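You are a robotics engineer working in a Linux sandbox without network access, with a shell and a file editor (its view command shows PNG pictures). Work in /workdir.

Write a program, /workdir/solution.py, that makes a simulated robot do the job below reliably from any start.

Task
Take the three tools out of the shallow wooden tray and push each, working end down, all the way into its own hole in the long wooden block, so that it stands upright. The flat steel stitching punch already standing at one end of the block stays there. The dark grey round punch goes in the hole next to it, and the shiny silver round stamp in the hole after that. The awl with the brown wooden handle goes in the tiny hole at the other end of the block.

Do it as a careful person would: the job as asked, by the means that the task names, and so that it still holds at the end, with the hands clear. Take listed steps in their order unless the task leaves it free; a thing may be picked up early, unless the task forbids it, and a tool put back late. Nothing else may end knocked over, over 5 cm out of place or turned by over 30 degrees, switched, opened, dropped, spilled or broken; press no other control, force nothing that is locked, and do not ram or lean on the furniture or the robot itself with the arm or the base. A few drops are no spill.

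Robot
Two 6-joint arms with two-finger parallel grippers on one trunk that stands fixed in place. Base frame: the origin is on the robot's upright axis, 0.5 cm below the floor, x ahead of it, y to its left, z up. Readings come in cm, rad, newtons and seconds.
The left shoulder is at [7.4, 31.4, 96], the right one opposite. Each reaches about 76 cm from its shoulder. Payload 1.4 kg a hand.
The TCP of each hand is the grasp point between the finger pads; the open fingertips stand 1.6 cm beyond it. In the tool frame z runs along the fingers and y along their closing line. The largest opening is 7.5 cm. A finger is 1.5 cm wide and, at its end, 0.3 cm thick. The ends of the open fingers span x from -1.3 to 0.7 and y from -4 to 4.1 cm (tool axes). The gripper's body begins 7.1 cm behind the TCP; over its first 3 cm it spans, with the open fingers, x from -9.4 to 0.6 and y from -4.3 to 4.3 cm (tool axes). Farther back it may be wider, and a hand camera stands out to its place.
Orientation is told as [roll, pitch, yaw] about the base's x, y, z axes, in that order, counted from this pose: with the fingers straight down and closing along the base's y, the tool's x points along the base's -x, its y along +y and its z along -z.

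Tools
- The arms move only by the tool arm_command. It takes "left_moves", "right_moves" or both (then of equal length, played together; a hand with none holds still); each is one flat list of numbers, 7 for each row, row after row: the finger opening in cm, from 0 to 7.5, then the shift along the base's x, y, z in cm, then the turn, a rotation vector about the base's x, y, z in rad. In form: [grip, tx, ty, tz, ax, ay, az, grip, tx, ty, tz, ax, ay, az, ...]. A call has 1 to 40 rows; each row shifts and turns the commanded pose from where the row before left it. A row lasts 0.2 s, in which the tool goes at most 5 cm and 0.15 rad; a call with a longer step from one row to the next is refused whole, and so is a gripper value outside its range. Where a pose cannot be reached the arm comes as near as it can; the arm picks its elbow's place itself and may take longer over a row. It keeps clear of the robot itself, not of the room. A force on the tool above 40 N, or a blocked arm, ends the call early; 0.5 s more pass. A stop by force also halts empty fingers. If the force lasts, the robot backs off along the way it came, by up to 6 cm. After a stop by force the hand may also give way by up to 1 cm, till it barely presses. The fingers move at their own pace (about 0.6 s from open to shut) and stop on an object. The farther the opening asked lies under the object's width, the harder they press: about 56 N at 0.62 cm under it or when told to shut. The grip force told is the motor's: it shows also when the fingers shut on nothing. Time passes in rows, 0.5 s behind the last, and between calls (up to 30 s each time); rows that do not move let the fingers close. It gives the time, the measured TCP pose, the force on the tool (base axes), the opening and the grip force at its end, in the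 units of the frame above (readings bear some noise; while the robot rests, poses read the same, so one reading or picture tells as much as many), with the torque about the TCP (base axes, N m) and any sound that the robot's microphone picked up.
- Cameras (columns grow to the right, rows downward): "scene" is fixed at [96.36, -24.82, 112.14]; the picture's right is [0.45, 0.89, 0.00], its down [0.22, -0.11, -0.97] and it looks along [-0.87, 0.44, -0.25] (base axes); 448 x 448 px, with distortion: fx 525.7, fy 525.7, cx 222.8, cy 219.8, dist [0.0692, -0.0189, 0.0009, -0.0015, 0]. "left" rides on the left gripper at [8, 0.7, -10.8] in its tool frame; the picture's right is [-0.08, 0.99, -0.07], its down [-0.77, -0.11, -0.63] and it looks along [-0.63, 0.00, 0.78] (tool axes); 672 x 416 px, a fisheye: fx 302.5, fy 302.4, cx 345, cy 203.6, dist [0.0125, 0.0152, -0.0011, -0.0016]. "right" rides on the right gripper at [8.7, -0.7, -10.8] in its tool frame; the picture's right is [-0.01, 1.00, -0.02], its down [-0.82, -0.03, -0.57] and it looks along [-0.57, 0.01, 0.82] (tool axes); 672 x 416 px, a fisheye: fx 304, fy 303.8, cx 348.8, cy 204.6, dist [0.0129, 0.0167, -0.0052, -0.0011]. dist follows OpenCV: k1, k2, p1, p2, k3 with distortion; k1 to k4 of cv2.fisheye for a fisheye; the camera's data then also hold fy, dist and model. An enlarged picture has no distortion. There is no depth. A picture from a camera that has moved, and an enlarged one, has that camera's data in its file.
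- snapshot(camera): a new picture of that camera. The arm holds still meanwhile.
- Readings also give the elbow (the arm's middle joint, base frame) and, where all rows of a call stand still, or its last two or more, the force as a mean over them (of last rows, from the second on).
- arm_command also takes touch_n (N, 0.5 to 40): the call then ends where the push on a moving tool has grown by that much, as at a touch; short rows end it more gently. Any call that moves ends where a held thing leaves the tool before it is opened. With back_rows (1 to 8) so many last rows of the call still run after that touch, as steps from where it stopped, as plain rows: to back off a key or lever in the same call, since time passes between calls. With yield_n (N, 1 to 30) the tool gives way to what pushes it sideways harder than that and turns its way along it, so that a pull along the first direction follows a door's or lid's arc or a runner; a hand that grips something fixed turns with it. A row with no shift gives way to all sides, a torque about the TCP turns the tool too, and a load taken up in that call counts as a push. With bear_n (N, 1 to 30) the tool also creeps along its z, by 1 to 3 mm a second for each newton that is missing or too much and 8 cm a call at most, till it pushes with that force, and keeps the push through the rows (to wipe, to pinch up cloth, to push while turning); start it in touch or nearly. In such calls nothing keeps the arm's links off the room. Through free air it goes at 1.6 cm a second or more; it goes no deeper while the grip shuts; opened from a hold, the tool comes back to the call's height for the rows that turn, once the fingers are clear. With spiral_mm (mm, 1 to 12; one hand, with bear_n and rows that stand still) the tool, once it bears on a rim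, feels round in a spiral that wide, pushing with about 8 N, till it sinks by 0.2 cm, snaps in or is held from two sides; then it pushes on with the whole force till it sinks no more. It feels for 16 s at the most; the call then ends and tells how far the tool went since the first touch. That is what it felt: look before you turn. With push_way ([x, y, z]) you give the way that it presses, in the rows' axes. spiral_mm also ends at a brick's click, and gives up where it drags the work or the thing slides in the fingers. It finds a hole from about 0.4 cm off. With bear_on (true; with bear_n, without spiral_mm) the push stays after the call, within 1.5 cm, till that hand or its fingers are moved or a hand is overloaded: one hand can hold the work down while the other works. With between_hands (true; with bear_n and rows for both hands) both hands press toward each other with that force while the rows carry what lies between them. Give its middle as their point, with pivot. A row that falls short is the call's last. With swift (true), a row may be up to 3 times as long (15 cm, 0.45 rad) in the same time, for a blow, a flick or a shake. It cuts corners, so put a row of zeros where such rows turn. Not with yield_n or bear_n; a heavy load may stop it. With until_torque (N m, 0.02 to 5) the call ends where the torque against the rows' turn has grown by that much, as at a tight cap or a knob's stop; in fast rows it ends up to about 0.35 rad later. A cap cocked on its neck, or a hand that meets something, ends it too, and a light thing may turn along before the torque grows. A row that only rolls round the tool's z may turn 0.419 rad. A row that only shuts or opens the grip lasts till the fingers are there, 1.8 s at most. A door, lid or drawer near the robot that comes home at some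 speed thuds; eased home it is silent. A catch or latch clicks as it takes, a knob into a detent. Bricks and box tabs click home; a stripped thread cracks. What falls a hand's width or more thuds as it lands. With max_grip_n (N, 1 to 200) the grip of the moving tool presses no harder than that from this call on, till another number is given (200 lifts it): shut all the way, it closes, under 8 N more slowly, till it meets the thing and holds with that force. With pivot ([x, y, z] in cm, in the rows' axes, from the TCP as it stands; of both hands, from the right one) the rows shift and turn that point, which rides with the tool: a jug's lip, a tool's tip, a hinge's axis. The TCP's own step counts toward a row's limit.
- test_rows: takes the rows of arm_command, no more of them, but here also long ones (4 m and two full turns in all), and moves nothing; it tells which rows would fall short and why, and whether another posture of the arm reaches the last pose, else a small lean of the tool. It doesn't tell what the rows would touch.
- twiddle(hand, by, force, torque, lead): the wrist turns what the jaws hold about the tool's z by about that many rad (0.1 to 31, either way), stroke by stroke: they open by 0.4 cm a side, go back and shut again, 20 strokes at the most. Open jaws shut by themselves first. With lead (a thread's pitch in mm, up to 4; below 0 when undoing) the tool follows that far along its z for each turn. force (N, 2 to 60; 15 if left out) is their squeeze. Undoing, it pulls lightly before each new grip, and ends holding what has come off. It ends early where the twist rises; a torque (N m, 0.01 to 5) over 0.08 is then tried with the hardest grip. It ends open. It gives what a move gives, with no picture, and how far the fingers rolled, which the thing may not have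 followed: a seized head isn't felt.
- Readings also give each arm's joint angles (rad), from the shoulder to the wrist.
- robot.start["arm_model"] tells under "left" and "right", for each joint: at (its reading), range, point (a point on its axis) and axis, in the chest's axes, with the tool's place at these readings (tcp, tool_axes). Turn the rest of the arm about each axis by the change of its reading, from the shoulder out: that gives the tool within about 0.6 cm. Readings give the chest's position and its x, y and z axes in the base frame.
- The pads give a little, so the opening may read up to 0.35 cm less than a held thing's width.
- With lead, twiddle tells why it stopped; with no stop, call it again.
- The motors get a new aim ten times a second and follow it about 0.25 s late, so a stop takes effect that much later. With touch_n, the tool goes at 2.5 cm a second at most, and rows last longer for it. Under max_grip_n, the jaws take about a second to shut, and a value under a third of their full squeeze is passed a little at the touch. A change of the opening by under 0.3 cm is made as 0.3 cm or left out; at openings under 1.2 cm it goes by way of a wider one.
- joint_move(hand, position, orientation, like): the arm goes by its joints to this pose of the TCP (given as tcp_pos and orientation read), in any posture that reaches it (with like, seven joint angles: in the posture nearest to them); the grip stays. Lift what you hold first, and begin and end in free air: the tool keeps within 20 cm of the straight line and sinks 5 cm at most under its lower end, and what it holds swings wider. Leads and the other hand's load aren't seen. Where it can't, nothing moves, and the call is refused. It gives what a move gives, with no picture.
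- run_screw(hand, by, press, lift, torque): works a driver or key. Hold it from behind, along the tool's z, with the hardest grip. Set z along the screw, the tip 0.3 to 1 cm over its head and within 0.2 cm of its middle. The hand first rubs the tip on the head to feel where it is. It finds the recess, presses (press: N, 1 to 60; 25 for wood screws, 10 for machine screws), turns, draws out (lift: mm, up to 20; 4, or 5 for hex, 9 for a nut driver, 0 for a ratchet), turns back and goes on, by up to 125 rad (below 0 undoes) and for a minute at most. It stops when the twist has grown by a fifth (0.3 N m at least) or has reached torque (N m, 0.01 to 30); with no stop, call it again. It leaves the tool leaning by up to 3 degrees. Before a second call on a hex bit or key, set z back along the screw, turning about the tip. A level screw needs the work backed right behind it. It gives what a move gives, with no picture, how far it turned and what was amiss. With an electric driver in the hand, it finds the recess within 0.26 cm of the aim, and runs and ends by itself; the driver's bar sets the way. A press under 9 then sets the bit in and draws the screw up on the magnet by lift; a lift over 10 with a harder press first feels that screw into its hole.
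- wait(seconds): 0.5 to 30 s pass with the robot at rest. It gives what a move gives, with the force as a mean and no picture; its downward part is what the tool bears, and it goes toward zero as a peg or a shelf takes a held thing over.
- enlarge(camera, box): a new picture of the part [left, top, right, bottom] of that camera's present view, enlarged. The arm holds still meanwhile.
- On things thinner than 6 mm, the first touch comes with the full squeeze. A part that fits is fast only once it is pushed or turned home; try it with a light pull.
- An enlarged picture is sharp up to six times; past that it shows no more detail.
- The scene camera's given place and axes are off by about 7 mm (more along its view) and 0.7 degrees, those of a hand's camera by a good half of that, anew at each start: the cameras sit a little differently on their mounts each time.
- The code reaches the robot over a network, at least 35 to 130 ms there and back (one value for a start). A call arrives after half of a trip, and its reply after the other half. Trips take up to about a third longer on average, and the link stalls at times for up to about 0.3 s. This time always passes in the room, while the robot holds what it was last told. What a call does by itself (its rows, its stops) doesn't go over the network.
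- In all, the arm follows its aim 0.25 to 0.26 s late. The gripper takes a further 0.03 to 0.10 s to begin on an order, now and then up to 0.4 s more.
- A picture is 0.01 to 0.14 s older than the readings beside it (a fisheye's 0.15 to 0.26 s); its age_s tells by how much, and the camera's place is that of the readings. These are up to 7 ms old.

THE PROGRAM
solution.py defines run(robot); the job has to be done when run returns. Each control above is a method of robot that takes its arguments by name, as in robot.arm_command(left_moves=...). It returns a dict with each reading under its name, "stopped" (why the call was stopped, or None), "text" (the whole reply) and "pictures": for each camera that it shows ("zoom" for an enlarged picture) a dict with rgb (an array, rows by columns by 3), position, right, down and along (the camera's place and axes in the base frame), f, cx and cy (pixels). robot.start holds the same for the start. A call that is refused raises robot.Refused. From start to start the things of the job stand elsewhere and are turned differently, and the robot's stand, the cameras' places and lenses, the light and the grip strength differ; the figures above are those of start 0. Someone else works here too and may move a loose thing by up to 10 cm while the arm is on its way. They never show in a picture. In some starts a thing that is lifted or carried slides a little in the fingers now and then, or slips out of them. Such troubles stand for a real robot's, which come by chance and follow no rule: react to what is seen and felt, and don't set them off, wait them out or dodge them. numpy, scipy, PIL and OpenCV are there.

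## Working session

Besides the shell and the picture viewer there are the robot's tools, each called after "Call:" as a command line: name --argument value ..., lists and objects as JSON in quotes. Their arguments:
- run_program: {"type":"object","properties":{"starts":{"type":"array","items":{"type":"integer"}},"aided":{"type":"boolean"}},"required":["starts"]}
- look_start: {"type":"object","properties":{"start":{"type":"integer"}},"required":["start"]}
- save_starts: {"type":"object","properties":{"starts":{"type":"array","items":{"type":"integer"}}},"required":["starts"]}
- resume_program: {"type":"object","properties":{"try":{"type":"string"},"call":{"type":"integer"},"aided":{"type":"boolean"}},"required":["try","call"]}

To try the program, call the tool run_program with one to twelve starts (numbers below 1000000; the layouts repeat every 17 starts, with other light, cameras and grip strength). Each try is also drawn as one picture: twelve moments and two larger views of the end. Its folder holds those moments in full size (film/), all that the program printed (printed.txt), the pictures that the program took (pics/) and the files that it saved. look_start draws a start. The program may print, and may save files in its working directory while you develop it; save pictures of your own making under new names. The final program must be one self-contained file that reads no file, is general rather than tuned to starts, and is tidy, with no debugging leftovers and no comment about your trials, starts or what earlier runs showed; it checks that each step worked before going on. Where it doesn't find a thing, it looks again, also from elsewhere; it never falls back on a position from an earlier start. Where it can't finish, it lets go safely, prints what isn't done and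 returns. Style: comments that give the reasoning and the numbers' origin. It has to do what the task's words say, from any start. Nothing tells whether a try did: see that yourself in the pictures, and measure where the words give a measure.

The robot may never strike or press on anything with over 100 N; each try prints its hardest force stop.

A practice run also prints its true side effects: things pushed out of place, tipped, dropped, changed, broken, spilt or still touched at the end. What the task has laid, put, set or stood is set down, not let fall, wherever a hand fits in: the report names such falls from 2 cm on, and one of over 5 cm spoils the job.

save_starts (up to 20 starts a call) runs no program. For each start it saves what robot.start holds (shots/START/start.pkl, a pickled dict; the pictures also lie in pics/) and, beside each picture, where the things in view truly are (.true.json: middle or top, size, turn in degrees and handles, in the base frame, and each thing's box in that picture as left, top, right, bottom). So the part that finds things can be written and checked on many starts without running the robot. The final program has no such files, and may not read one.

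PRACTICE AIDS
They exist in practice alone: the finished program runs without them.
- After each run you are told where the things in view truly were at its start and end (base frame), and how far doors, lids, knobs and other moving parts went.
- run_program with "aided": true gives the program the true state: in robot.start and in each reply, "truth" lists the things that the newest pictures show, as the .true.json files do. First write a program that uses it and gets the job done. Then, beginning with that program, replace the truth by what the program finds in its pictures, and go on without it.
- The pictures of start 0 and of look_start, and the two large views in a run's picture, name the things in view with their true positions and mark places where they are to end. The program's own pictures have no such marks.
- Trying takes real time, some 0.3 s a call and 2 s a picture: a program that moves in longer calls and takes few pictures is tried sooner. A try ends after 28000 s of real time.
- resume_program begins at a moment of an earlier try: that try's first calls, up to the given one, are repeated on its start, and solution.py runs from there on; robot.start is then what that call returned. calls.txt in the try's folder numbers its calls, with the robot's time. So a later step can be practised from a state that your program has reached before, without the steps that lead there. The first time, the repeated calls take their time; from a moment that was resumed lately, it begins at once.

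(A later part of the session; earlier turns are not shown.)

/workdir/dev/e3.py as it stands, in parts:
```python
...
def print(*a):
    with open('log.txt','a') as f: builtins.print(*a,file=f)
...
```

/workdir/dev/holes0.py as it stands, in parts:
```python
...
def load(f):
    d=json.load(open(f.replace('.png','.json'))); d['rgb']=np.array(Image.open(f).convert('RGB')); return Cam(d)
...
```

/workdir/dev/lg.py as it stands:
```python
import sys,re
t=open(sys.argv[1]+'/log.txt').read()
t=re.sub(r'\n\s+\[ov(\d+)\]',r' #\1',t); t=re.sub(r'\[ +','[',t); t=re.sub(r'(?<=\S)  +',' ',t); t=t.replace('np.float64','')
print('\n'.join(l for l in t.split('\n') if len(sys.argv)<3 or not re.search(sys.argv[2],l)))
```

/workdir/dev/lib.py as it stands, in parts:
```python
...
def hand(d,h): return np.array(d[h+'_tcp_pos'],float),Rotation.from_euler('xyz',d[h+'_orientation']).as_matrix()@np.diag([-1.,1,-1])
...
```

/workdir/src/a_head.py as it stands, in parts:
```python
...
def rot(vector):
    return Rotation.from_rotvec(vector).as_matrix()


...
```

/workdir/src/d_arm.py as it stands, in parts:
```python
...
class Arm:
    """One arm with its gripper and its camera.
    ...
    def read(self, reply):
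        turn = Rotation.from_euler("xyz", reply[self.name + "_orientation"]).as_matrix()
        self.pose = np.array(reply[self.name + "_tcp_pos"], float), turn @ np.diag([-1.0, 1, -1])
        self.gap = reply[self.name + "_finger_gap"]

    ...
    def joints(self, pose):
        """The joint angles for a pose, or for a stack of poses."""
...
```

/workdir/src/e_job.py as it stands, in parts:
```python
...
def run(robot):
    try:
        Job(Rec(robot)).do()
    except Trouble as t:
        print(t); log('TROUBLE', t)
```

```bash
cd /workdir && for s in 0 2 4; do python dev/lg.py runs/012_start$s 'travel|block|steer|calib|colour|grasp|sight|observer|insertion|handover'; echo; done
```

```text
===== awl 10.4 [47.09 -1.36 84.39] 80.39
  posts [(-3.5), (3.5)] [2.5, 2.5]
measure [0.67, 0.49] [39.85 19.24 82.01] [0.1 0.02 1.77] [0.61 -0.78 0.11] [0.35 -10.93 0.54] #001 #002
    sized [-0.2 -0.8] [0.71 0.7 ] -0.4
glance 0.48 [0.09 -0.05 -0.04] [0.09 -0.01 0.26] #003
down [0.06 -0.14 -0.3 ] [-0.8, 1.7, 4.5]
  take left 1.24 [-1.3, 1.3, 5.2] [-3.1, -3.6, -2.4]
  posts [(-7.0), (0.0)] [2.5, 2.5]
measure [0.6, 0.66] [40.66 13.68 94.09] [0.07 -0.65 1.43] [0.28 -0.84 0.45] [-2.51 2.87 1.78] #004 #005
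    sized [0.2 -0. ] [0.67 0.66] 0.2
glance 0.53 [-0.11 0.04 -0.16] [-0.16 0. 0.11] #006 #007
  take right 2.74 [0.4, 0.3, -0.9] [-3.4, -2.8, 0.3]
===== round stamp 80.1 [46.74 -1.17 84.33] 80.33
  posts [(-3.5), (3.5)] [2.5, 2.5]
measure [0.74, 0.6] [40.29 21.92 81.43] [-0.16 0.11 0.11] [-0.99 0.1 -0.06] [0. -1.82 0.12] #024 #025
    sized [0.2 0.6] [0.9 0.65] 0.2
glance 0.88 [0.2 -0.16 0. ] [0. 0. -0.03] #026
down [0.18 -0.05 -0.4 ] [0.2, 1.3, 4.2]
  take left 0.67 [0.9, 0.2, 4.5] [0.9, -1.0, -2.3]
  posts [(-7.0), (0.0)] [2.5, 2.5]
measure [0.48, 0.58] [40.8 11.97 93.84] [-0.88 -1.03 1.02] [-0.01 -0.88 0.48] [-0.53 -0.23 0.38] #027 #028
    sized [1.4 0.4] [0.55 0.62] 1.0
glance 0.63 [0.03 0.09 0.04] [0.4 -0.02 -0.28] #029 #030
  take right 0.69 [3.7, -0.4, -0.6] [-2.4, -2.6, 1.2]
===== round punch 159.7 [46.84 -1.25 84.46] 80.46
  posts [(-3.5), (3.5)] [2.5, 2.5]
measure [0.91, 0.79] [40.3 27.66 81.26] [0.19 -0. -0.01] [-0.99 0.1 -0.02] [-0.02 3.28 0.04] #051 #052
    sized [-0. -0.4] [0.91 0.86] -0.2
glance 0.85 [0.1 -0.07 0.01] [0.01 0. -0.09] #053
down [-0.15 0.18 -0.45] [3.0, 1.3, 5.1]
  take left 0.92 [4.9, -0.2, 6.2] [0.0, -0.4, -2.6]
  posts [(-5.5), (1.5)] [2.5, 2.5]
measure [0.79, 0.66] [40.53 11.7 94.34] [-0.8 -0.93 0.58] [-0.01 -0.89 0.46] [-0.98 0.55 0.68] #054 #055
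    sized [0.4 0.4] [0.83 0.71] 0.4
glance 0.67 [0.12 0.06 0.16] [-0.1 0.01 0.07] #056 #057
  take right 0.92 [3.4, 0.2, -0.7] [-3.2, -1.9, 0.1]


===== awl 8.2 [49.19 -23.51 85.51] 81.51
  posts [(-3.5), (3.5)] [2.5, 2.5]
measure [0.61, 0.61] [45.3 2.2 83.02] [-0.06 0.14 -0.14] [0.2 -0.98 0.04] [-0.16 -2.32 -0.41] #001 #002
    sized [0.8 0.6] [0.72 0.74] 0.6
glance 0.7 [-0.24 -0.13 0.08] [0.1 -0.03 0.25] #003
down [-0.11 -0.14 -0.26] [0.8, 0.3, 2.0]
  take left 0.0 [-2.2, 2.2, 2.8] [-0.8, -1.2, -0.5]
TROUBLE the left hand missed the awl: it shut to 0.0 cm


===== awl 9.8 [52.51 -1.23 84.13] 80.13
  posts [(-3.5), (3.5)] [2.5, 2.5]
measure [0.81, 0.73] [48.45 21.39 81.48] [-0.05 0.06 0.51] [0.32 -0.94 0.08] [-0.03 -2.33 -0.03] #001 #002
    sized [0.2 0.2] [0.82 0.73] 0.2
glance 0.76 [-0.33 -0.29 0.12] [0.07 -0. 0.18] #003
down [-0.07 0.02 -0.2 ] [-1.8, 0.6, 2.5]
  take left 1.19 [-2.8, 1.6, 1.0] [-2.6, -3.5, -2.7]
  posts [(-8.5), (-1.5)] [2.5, 2.5]
measure [0.76, 0.53] [48.98 19.62 94.96] [0.06 0.39 0.83] [0.16 -0.86 0.48] [-1.01 -3.75 0.66] #004 #005
    sized [-0.2 -0.2] [0.79 0.75] -0.2
glance 0.62 [-0.11 -0.31 -0.17] [-0.28 -0. 0.2 ] #006 #007
  take right 2.75 [3.7, -0.2, -0.4] [-3.2, -3.6, 0.9]
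===== round stamp 79.1 [51.75 -1.33 83.83] 79.83
  posts [(-3.5), (3.5)] [2.5, 2.5]
measure [0.82, 0.44] [46.57 24.37 80.76] [0.24 0.22 -0.08] [-0.95 -0.31 -0.1 ] [0.03 -3.74 0.55] #028 #029
    sized [0.2 1.2] [0.85 0.65] 0.2
glance 0.77 [0.2 -0.24 -0. ] [0. 0. -0.31] #030
down [-0.2 -0.08 -0.08] [0.7, 0.8, 2.9]
  take left 0.65 [-3.4, 1.3, 1.3] [0.8, -0.4, -2.9]
  posts [(-7.0), (0.0)] [2.5, 2.5]
measure [0.58, 0.65] [46.79 12.28 94.38] [-0.14 -0.24 0.3 ] [-0.26 -0.82 0.5 ] [0.81 -2.86 -0.54] #031 #032
    sized [1.6 -0.2] [0.64 0.69] 0.2
glance 0.67 [-0.06 -0. -0.08] [-0.03 0. 0.02] #033 #034
  take right 0.65 [4.3, -0.4, 0.1] [-2.9, -2.1, 0.2]
===== round punch 151.5 [51.82 -1.3 83.92] 79.92
  posts [(-3.5), (3.5)] [2.5, 2.5]
measure [0.78, 0.81] [45.07 30.74 79.94] [-0.45 0.07 0.78] [-0.95 -0.31 -0.05] [-0.01 0.94 0.11] #055 #056
    sized [-0.6 -0.6] [0.93 0.93] -0.6
glance 0.75 [0.05 -0.34 -0.01] [-0. -0. 0.11] #057
down [-0.13 -0.01 -0.71] [1.9, 1.9, 4.8]
  take left 0.92 [-3.1, 1.0, 2.7] [0.8, -0.6, -2.2]
  posts [(-7.0), (0.0)] [2.5, 2.5]
measure [0.73, 0.77] [44.83 17.55 95.79] [-0.42 0.56 -0.92] [-0.25 -0.84 0.49] [-0.19 -1.26 0.14] #058 #059
    sized [-0.2 0.2] [0.75 0.78] 0.2
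glance 0.74 [-0. -0.1 0. ] [-0.12 0.01 0.08] #060 #061
  take right 0.88 [5.1, 1.1, -0.5] [-1.9, -1.1, -0.8]
```

```bash
cd /workdir && for s in 0 4; do python dev/lg.py runs/012_start$s 'travel|block|calib|colour|grasp|insertion|handover|posts|measure|sized|glance|down|take' | sed -e 's/moved \[[^]]*\]//' ; echo; done; grep block runs/012_start0/log.txt | awk '{printf "%s ", $3}'
```

```text
===== awl 10.4 [47.09 -1.36 84.39] 80.39
  observer (50, 30, 40)
sight [-0.2 -0.22 3.46] [0.03 0.02 1. ] [0.71, 0.82]  TRUE c-h [0.2 0. 3.45] tilt 2 #008 #009
  steer 1.2 [-0.08 0.06 -2.25] err [0.12 -0.13 0.19] [0.4, 0.7, 3.1]
sight [0.11 -0.22 1.43] [0. -0.01 1. ] [0.56, 0.76]  TRUE c-h [0.2 0.1 1.35] tilt 0 #010 #011
  steer 0.4 [-0.11 0.28 -1.03] err [0.11 0.13 -0.35] [4.6, 4.2, 1.7]
sight [-0. 0.15 0.05] [-0. -0.01 1. ] [0.61, 0.74]  TRUE c-h [-0.1 0. -0.05] tilt 0 #012 #013
  steer 0.4 [0.01 -0.06 0.35] err [-0.02 0.09 -0.11] [2.4, 1.9, -2.0]
sight [-0.01 0.16 0.26] [-0. -0.01 1. ] [0.62, 0.76]  TRUE c-h [-0.2 0. 0.15] tilt 0 #014 #015
  steer 0.4 [0.04 -0.09 0.13] err [-0.02 -0.04 -0.08] [1.7, 1.1, -1.1]
sight [-0.06 -0.05 0.35] [-0. 0. 1.] [0.64, 0.76]  TRUE c-h [0. -0.1 0.25] tilt 0 #016 #017
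  steer -1.2 [0.07 0.05 -1.55] err [-0.03 -0. 0.21] [1.5, 0.4, 2.1]
sight [-0.07 0.02 -0.92] [0. 0.01 1. ] [0.61, 0.55]  TRUE c-h [-0.1 -0.1 -1.15] tilt 0 #018 #019
  steer -4.0 [0.06 -0.1 -3.08] err [-0.04 -0.18 0.85] [1.6, 2.1, 6.3]
sight [0.11 -0.18 -3.15] [-0. 0. 1.] [0.69, 0.75]  TRUE c-h [0.1 0.1 -3.25] tilt 0 #020 #021
sight [0.2 -0.22 -3.31] [-0.1 0.1 0.99] [0.64, 0.7]  TRUE c-h [-0.4 -0.4 -3.25] tilt 8 #022 #023
===== round stamp 80.1 [46.74 -1.17 84.33] 80.33
  observer (50, 30, 40)
sight [0.63 0.4 3.48] [-0.04 -0. 1. ] [0.74, 0.76]  TRUE c-h [-0.4 0.5 3.45] tilt 2 #031 #032
  steer 1.2 [-0.29 -0.37 -2.28] err [-0.05 -0.07 -0.13] [0.4, -0.3, 1.4]
sight [-0.12 -0.07 1.05] [0.01 -0.01 1. ] [0.69, 0.81]  TRUE c-h [0.1 -0.1 0.95] tilt 1 #033 #034
  steer 0.4 [0.04 0.18 -0.65] err [-0.15 -0.06 -0.36] [7.9, 6.1, 1.9]
sight [-0.25 0.04 -0.02] [0.01 -0.01 1. ] [0.7, 0.87]  TRUE c-h [0. -0.2 -0.05] tilt 1 #035 #036
  steer 0.4 [0.14 0.05 0.42] err [-0.05 0.04 -0.28] [5.2, 2.8, 1.1]
sight [-0.15 0. 0.15] [0. -0. 1.] [0.72, 0.86]  TRUE c-h [0. -0.1 0.15] tilt 0 #037 #038
  steer 0.4 [0.12 0.01 0.25] err [-0.12 0.02 -0.26] [-0.1, -0.7, -2.1]
sight [-0.14 0.06 0.13] [0. -0. 1.] [0.73, 0.85]  TRUE c-h [-0.1 -0.1 0.15] tilt 0 #039 #040
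  steer 0.4 [0.1 -0.02 0.27] err [0.07 -0.08 0.17] [3.6, 1.4, -0.5]
sight [0.07 -0.11 0.56] [-0. 0.01 1. ] [0.7, 0.84]  TRUE c-h [0. 0.1 0.55] tilt 1 #041 #042
  steer 0.4 [-0.06 0.06 -0.16] err [0.01 -0.03 0.11] [2.7, 2.4, 1.4]
sight [0.04 -0.06 0.54] [-0. 0. 1.] [0.7, 0.84]  TRUE c-h [0. 0. 0.55] tilt 1 #043 #044
  steer -1.2 [-0.02 0.04 -1.74] err [0. -0.01 0.19] [0.0, -0.3, 2.3]
sight [0.05 -0.03 -0.97] [-0. -0. 1.] [0.71, 0.86]  TRUE c-h [0. 0. -0.95] tilt 1 #045 #046
  steer -4.0 [-0.03 0.03 -3.03] err [0.11 -0.04 0.76] [2.2, 1.8, 5.2]
sight [0.12 -0.06 -3.2 ] [-0.01 0.01 1. ] [0.74, 0.88]  TRUE c-h [0. 0.1 -3.25] tilt 1 #047 #048
sight [0.13 -0.04 -3.21] [-0. -0. 1.] [0.74, 0.79]  TRUE c-h [0. 0.1 -3.25] tilt 0 #049 #050
===== round punch 159.7 [46.84 -1.25 84.46] 80.46
  observer (50, 30, 40)
sight [0.21 0.33 3.38] [-0.03 -0.01 1. ] [0.89, 0.97]  TRUE c-h [-0.3 0.1 3.4] tilt 2 #058 #059
  steer 1.2 [0.02 -0.23 -2.18] err [0.26 -0.29 -0.32] [-1.1, -1.0, 0.6]
sight [0.21 -0.33 0.9 ] [-0.01 -0.01 1. ] [0.86, 0.97]  TRUE c-h [0.3 0.2 0.9] tilt 0 #060 #061
  steer 0.4 [-0.15 0.42 -0.5 ] err [-0.12 -0.03 -1.14] [6.9, 6.3, 0.3]
sight [-0.27 0.05 -0.81] [0.01 -0.02 1. ] [0.85, 0.97]  TRUE c-h [0. -0.2 -0.9] tilt 1 #062 #063
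  steer 0.4 [0.21 0.09 1.21] err [-0.02 0.06 -0.31] [-0.4, -2.4, -3.1]
sight [-0.04 0.1 0.08] [0. -0.01 1. ] [0.82, 0.93]  TRUE c-h [-0.1 0. 0. ] tilt 0 #064 #065
  steer 0.4 [0.03 -0.03 0.32] err [-0.02 -0. -0.04] [1.5, 1.5, -2.0]
sight [-0.06 -0.02 0.35] [0. 0. 1.] [0.82, 0.95]  TRUE c-h [0. 0. 0.3] tilt 1 #066 #067
  steer -1.2 [0.02 -0.01 -1.54] err [0.01 -0.07 0.17] [1.0, 1.0, 1.3]
sight [0.19 0.01 -0.93] [-0. 0.01 1. ] [0.85, 0.96]  TRUE c-h [-0.1 0.2 -1. ] tilt 1 #068 #069
  steer -4.0 [-0.15 -0.07 -3.07] err [0.03 0.16 0.79] [1.5, 0.1, 3.8]
sight [0.06 0.03 -3.17] [-0. 0.01 1. ] [0.85, 0.95]  TRUE c-h [-0.1 0. -3.2] tilt 1 #070 #071
sight [0.07 0.03 -3.21] [-0.01 0.04 1. ] [0.9, 0.93]  TRUE c-h [-0.2 0. -3.2] tilt 2 #072 #073


===== awl 9.8 [52.51 -1.23 84.13] 80.13
  observer (50, 30, 40)
sight [-0.05 -0.19 3.81] [0.06 -0.03 1. ] [0.74, 0.83]  TRUE c-h [0.4 0.4 3.75] tilt 4 #008 #009
  steer 1.2 [-0.56 0.45 -2.59] err [-0.05 0.04 0. ] [5.4, 3.6, 1.4]
sight [-0.11 -0.02 1.21] [0.01 -0. 1. ] [0.56, 0.76]  TRUE c-h [0. 0. 1.15] tilt 0 #010 #011
  steer 0.4 [0.05 0.06 -0.81] err [0.01 0.17 -0.04] [6.8, 3.5, 0.9]
sight [-0.12 0.12 0.3 ] [0. -0. 1.] [0.62, 0.74]  TRUE c-h [-0.2 0. 0.25] tilt 0 #012 #013
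  steer 0.4 [0.1 -0.1 0.1] err [0.11 0.14 -0.21] [-5.5, -2.9, -1.7]
sight [0.11 0.23 0.32] [-0. -0. 1.] [0.63, 0.75]  TRUE c-h [-0.2 0.1 0.25] tilt 0 #014 #015
  steer 0.4 [-0.06 -0.19 0.08] err [-0.05 -0.12 0.31] [-3.7, -2.5, -1.6]
sight [0. -0.19 0.58] [0. 0.01 1. ] [0.62, 0.7]  TRUE c-h [0.1 0. 0.65] tilt 1 #016 #017
  steer 0.4 [-0. 0.13 -0.18] err [0.17 -0.04 0.21] [1.8, 1.3, 0.8]
sight [0.04 -0.18 0.69] [-0. 0.01 1. ] [0.58, 0.75]  TRUE c-h [0.1 0.1 0.65] tilt 1 #018 #019
  steer 0.4 [-0.02 0.11 -0.29] err [-0.02 0.06 0.03] [0.0, -1.0, 1.5]
sight [-0. 0.03 0.47] [-0. 0. 1.] [0.63, 0.74]  TRUE c-h [-0.1 0. 0.45] tilt 0 #020 #021
  steer -1.2 [0.01 -0.05 -1.67] err [-0.07 0.09 0.16] [0.6, 0.1, 2.1]
sight [0. 0.15 -1.02] [-0. -0. 1.] [0.62, 0.72]  TRUE c-h [-0.2 0. -1.05] tilt 0 #022 #023
  steer -4.0 [0. -0.14 -2.98] err [0.03 -0.19 0.81] [0.2, 0.2, 4.2]
sight [0.03 -0.03 -3.15] [0.01 -0.01 1. ] [0.69, 0.74]  TRUE c-h [0.1 0.1 -3.25] tilt 1 #024 #025
sight [0.02 0.19 -3.12] [0.02 -0.11 0.99] [0.64, 0.66]  TRUE c-h [0.4 0.2 -3.25] tilt 6 #026 #027
===== round stamp 79.1 [51.75 -1.33 83.83] 79.83
  observer (50, 30, 40)
sight [0.39 0.39 4.23] [-0.02 -0.03 1. ] [0.71, 0.79]  TRUE c-h [-0.2 0.3 4.15] tilt 2 #035 #036
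  steer 1.2 [-0.26 -0.13 -3.03] err [0.18 -0.18 -0.6 ] [4.9, 3.5, 0.3]
sight [0.15 -0.16 0.5 ] [-0.01 -0.02 1. ] [0.76, 0.85]  TRUE c-h [0.2 0.1 0.45] tilt 1 #037 #038
  steer 0.4 [-0.08 0.3 -0.1 ] err [0. -0.15 -0.09] [8.8, 6.0, 0.4]
sight [-0.13 -0.23 0.28] [-0. 0. 1.] [0.74, 0.86]  TRUE c-h [0.3 -0.1 0.25] tilt 0 #039 #040
  steer 0.4 [0.17 0.22 0.12] err [-0.18 -0.18 -0.02] [4.0, 1.5, -0.9]
sight [-0.19 -0.27 0.39] [-0. 0. 1.] [0.74, 0.87]  TRUE c-h [0.3 -0.2 0.35] tilt 0 #041 #042
  steer 0.4 [0.22 0.23 0.01] err [0.12 -0.09 -0.06] [4.6, 2.4, 0.6]
sight [0.07 -0.12 0.39] [0. 0. 1.] [0.74, 0.86]  TRUE c-h [0.1 0.1 0.35] tilt 1 #043 #044
  steer 0.4 [-0.1 0.09 0.01] err [-0.14 0.15 0.06] [8.2, 6.7, 0.9]
sight [-0.08 0.23 0.38] [0.01 -0. 1. ] [0.72, 0.82]  TRUE c-h [-0.2 -0.1 0.45] tilt 0 #045 #046
  steer 0.4 [0.03 -0.23 0.02] err [-0.09 0.25 0.04] [-3.3, -1.6, -1.5]
sight [-0.04 0.29 0.55] [0. -0. 1.] [0.75, 0.89]  TRUE c-h [-0.3 -0.1 0.55] tilt 0 #047 #048
  steer -1.2 [0.01 -0.26 -1.75] err [0.07 0.09 0.34] [3.5, 2.5, 2.1]
sight [0.13 0.14 -0.79] [-0. -0.01 1. ] [0.79, 0.87]  TRUE c-h [-0.1 0.1 -0.85] tilt 0 #049 #050
  steer -4.0 [-0.09 -0.06 -3.21] err [0.18 0.04 0.83] [2.6, 2.5, 4.6]
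sight [0.15 -0.02 -3.19] [-0. 0.01 1. ] [0.8, 0.91]  TRUE c-h [0. 0.1 -3.25] tilt 1 #051 #052
sight [0.16 -0.02 -3.23] [-0. -0.01 1. ] [0.83, 0.86]  TRUE c-h [0.1 0.2 -3.25] tilt 0 #053 #054
===== round punch 151.5 [51.82 -1.3 83.92] 79.92
  observer (50, 30, 40)
sight [0.53 -0.15 3.79] [-0.01 0. 1. ] [0.89, 0.94]  TRUE c-h [0.1 0.4 3.7] tilt 1 #062 #063
  steer 1.2 [-0.41 0.13 -2.59] err [-0.19 -0.07 -0.6 ] [4.9, 3.9, 0.9]
sight [-0.24 0.06 0.5 ] [0. -0.02 1. ] [0.84, 0.97]  TRUE c-h [0. -0.2 0.5] tilt 1 #064 #065
  steer 0.4 [0.21 0.15 -0.11] err [-0.2 -0.02 -0.15] [3.8, 3.5, -0.2]
sight [-0.33 -0.02 0.23] [-0. -0.01 1. ] [0.83, 0.95]  TRUE c-h [0. -0.4 0.2] tilt 0 #066 #067
  steer 0.4 [0.35 0.08 0.17] err [-0.17 -0.19 -0.07] [3.5, 2.2, -0.5]
sight [-0.45 -0.38 0.24] [0.01 0.01 1. ] [0.78, 0.98]  TRUE c-h [0.3 -0.3 0.3] tilt 1 #068 #069
  steer 0.4 [0.36 0.29 0.16] err [-0.07 -0.04 -0.13] [-3.0, -3.2, -2.6]
sight [-0.07 -0.04 0.4 ] [0. 0. 1.] [0.85, 0.96]  TRUE c-h [0. -0.1 0.4] tilt 1 #070 #071
  steer -1.2 [0.04 0.03 -1.6 ] err [-0.08 0.14 -0.01] [-2.0, -3.4, -1.4]
sight [-0.05 0.18 -1.21] [0. -0. 1.] [0.84, 0.97]  TRUE c-h [-0.2 -0.1 -1.2] tilt 0 #072 #073
  steer -4.0 [0.03 -0.16 -2.79] err [0.03 0.02 0.77] [1.7, 2.0, 2.6]
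sight [0.13 0.05 -3.2 ] [-0.01 0.01 1. ] [0.86, 0.95]  TRUE c-h [-0.1 0.1 -3.2] tilt 1 #074 #075
sight [0.12 0.05 -3.24] [0. -0.01 1. ] [0.94, 0.96]  TRUE c-h [-0.1 0.1 -3.2] tilt 0 #076 #077


48. 0.99 0.99 0.99 0.99 0.99 0.99 0.99 0.99 0.99 0.99 0.99 0.99 0.98 0.97 0.96 0.97 0.96 0.97 0.92 0.97 0.79 0.86 0.83 0.86 0.83 0.86 0.85 0.91 0.84 0.9 0.88 0.88 0.91 0.93 0.93 0.91 0.93 0.93 0.92 0.92 0.86 0.87 0.87 0.89 0.89 0.88 0.86 0.86 0.83 0.83 0.84 0.83 
```

View /workdir/runs/012_start0/film.png

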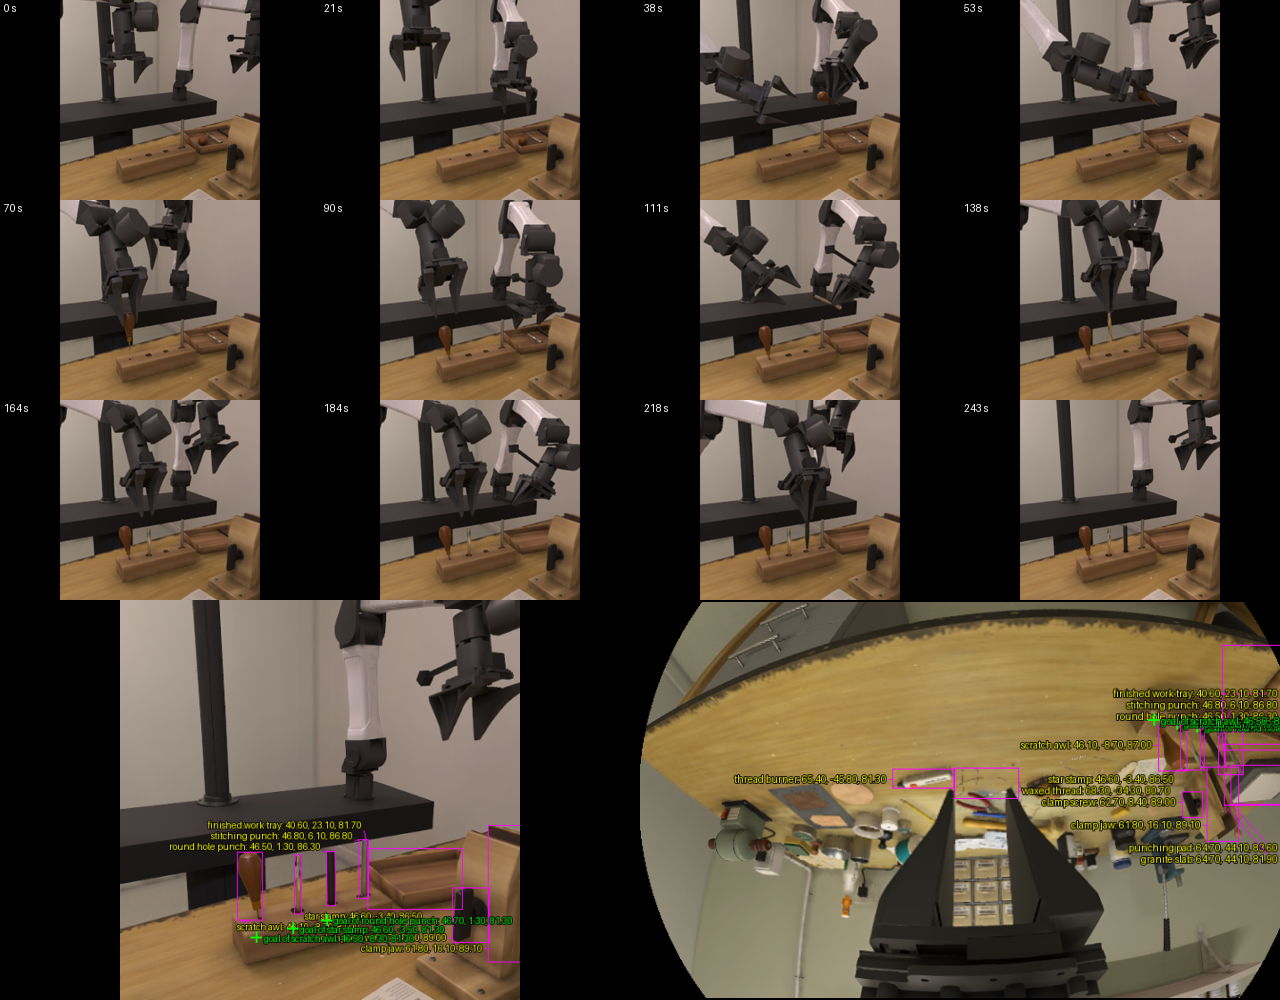

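```bash
cd /workdir && cat > dev/j1.py <<'EOF'
exec(open('/workdir/dev/lib.py').read())
class Rb: start=pickle.load(open(f'/workdir/shots/0/start.pkl','rb'))
def series(run,h):
    s=int(run.split('start')[1]); A=Arm(Rb,h)
    st=pickle.load(open(f'/workdir/shots/{s}/start.pkl','rb'))
    C=hand(st,h); out=[]; q0=A.joints(C); c0=q0
    for l in open(run+'/rec.txt'):
        r=json.loads(l)
        if r['call']!='arm_command' or h+'_moves' not in r['kw']: continue
        rows=np.array(r['kw'][h+'_moves']).reshape(-1,7)
        for w in rows: C=(C[0]+w[1:4],rot(w[4:])@C[1])
        c=A.joints(C); q=A.joints(hand(r,h))
        out.append((r['n'],len(rows),c-c0,q-q0,c-q,np.delete(r[h+'_joint angles'],2),r[h+'_wrist_force'])); q0,c0=q,c
    return out
if __name__=='__main__':
    f=lambda v:' '.join(f'{1000*x:5.0f}' for x in v)
    for n,k,dc,dq,e,_,F in series(sys.argv[1],'right'):
        if int(sys.argv[2])<=n<=int(sys.argv[3]): print(f'{n:3d} {k:2d} | cmd',f(dc),'| moved',f(dq),'| c-q',f(e))
EOF
python dev/j1.py runs/012_start0 90 180;python dev/j1.py runs/012_start4 90 130
```

```text
 93  5 | cmd     1    41    49   -59   -29   -18 | moved     2    33    41   -55   -29   -24 | c-q     4    12    -1    -0   -10     5
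 96  2 | cmd     4   -32    59   -56    -2     3 | moved     1    -7    53   -49    -4     2 | c-q     6   -12     5    -7    -8     6
 99  1 | cmd     1   -14     8    -9     8     3 | moved     2    -9    11   -10     1     4 | c-q     6   -17     2    -6    -1     4
102  1 | cmd     2     1   -17    11    -3     4 | moved     0     0    -1     2    -1     3 | c-q     7   -16   -14     3    -4     5
105  1 | cmd    -0    -4    -4     2    -1     1 | moved     2    -4    -8     1    -1     0 | c-q     5   -15   -10     3    -3     6
108  1 | cmd    -3    21     5     3     3    -2 | moved    -0     1     0     2    -0    -0 | c-q     3     5    -5     4     0     4
111  6 | cmd     3     9    59   -66    -6    -1 | moved     0     9    48   -53    -1     1 | c-q     5     5     6    -9    -5     2
114 11 | cmd     1    22    81  -102    -4     0 | moved     1    14    72   -92     0     0 | c-q     5    13    15   -19    -9     2
117  1 | cmd     0     0     0     0     0     0 | moved    -1     0    -1     1    -0     0 | c-q     6    12    16   -20    -9     1
118  5 | cmd    30  -108  -125   210   -11    29 | moved    30   -89   -80   173   -13    24 | c-q     6    -7   -29    17    -7     6
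136 23 | cmd   144  -474   851  -716   401  1062 | moved   155  -490   823  -698   385  1070 | c-q    -5     9    -0    -1     9    -2
137  1 | cmd   -20    23   -49    21    32   -16 | moved   -18    31   -33     4    27   -17 | c-q    -8     1   -16    16    13    -1
139  4 | cmd   -16   120  -347   235    15    -9 | moved   -22   118  -349   231    24    -9 | c-q    -2     4   -14    20     4    -1
141  6 | cmd   -59    90   134  -244    57   -15 | moved   -57    87   113  -220    52   -11 | c-q    -4     7     6    -4    10    -4
143  3 | cmd   -23   101   -55   -66    18   -16 | moved   -23    99   -30   -70    19   -13 | c-q    -4     9   -18    -0     9    -7
145  1 | cmd     0     0     0     0     0     0 | moved     1    -1    -0   -19    -2    -5 | c-q    -5     9   -18    18    11    -1
149 24 | cmd     7   364  -902   949  -511  -952 | moved     3   364  -909   978  -502  -957 | c-q    -2    10   -11   -10     2     4
153  5 | cmd     7    21    71   -75   -27   -10 | moved     3    27    56   -79   -17    -8 | c-q     3     4     5    -6    -8     2
156  2 | cmd     8   -27    61   -44   -14     7 | moved     4    -7    74   -52   -10     6 | c-q     7   -16    -9     2   -12     3
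159  3 | cmd     7   -15   -18    17    -8     8 | moved     5   -12   -14    16    -1     1 | c-q     8   -19   -13     4   -19    10
162  1 | cmd     1    -5     1    -4    -5    -5 | moved     4    -2    -4     3   -14     4 | c-q     5   -22    -7    -4   -10     1
165  6 | cmd    -4    20    67   -61     5     6 | moved    -2    -1    57   -62     2     4 | c-q     3    -1     3    -3    -7     2
168 11 | cmd    -5    15    89  -103     1    -4 | moved     1    -0    94   -99    -5    -2 | c-q    -3    15    -2    -6    -1     0
171  1 | cmd     0     0     0     0     0     0 | moved     0    -1     0    -1     2    -0 | c-q    -3    16    -2    -6    -3     0
172  5 | cmd    39  -100  -123   199   -30    35 | moved    32   -66  -110   177   -25    29 | c-q     5   -19   -15    16    -8     7
176 23 | cmd  -981  -753   534   305   525  -882 | moved  -975  -766   521   309   514  -876 | c-q    -2    -6    -3    12     3     1
 91  1 | cmd     0     0     0     0     0     0 | moved     0     4    -1     1    -2    -4 | c-q    -3     9   -11   -10     2    -0
 95 29 | cmd  -192   287  -820   977   -52 -1167 | moved  -191   286  -823   982   -58 -1161 | c-q    -3    10    -8   -14     7    -7
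 99  7 | cmd     3   -34   178  -173   -24   -12 | moved    -1   -11   171  -179    -9   -13 | c-q     1   -12    -0    -9    -8    -6
102  1 | cmd     6   -25    51   -45   -15    -3 | moved     4   -19    45   -39   -11    -5 | c-q     3   -18     6   -14   -12    -4
105  1 | cmd     6    -4    -5    11    -6     7 | moved     1    -4     3    -1    -4     1 | c-q     8   -18    -3    -1   -14     2
108  1 | cmd     7    10    -6     9    -4     5 | moved     9     1     1    -1    -7     0 | c-q     6    -9   -10     9   -11     7
111  1 | cmd    -6   -13    16     1     9    -2 | moved    -2    -7     6     9     0     1 | c-q     2   -14     0     1    -2     4
114  1 | cmd    -4    22   -20     5     7     0 | moved    -2     0    -4     6     2     1 | c-q     0     8   -16    -1     2     4
117  6 | cmd    -3    13    62   -68     3    -3 | moved    -2    10    42   -57     5    -1 | c-q    -1    11     4   -12     0     2
120 11 | cmd     5    15    95  -118   -11    -5 | moved     3     8    88  -111    -3    -3 | c-q     1    18    11   -19    -8     0
123  1 | cmd     0     0     0     0     0     0 | moved     0    -1    -0     1     2     0 | c-q     1    19    12   -20    -9     0
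124  5 | cmd    22  -129   -82   184    -9    21 | moved    14  -104   -48   147    -7     9 | c-q     8    -7   -23    17   -10    12
```

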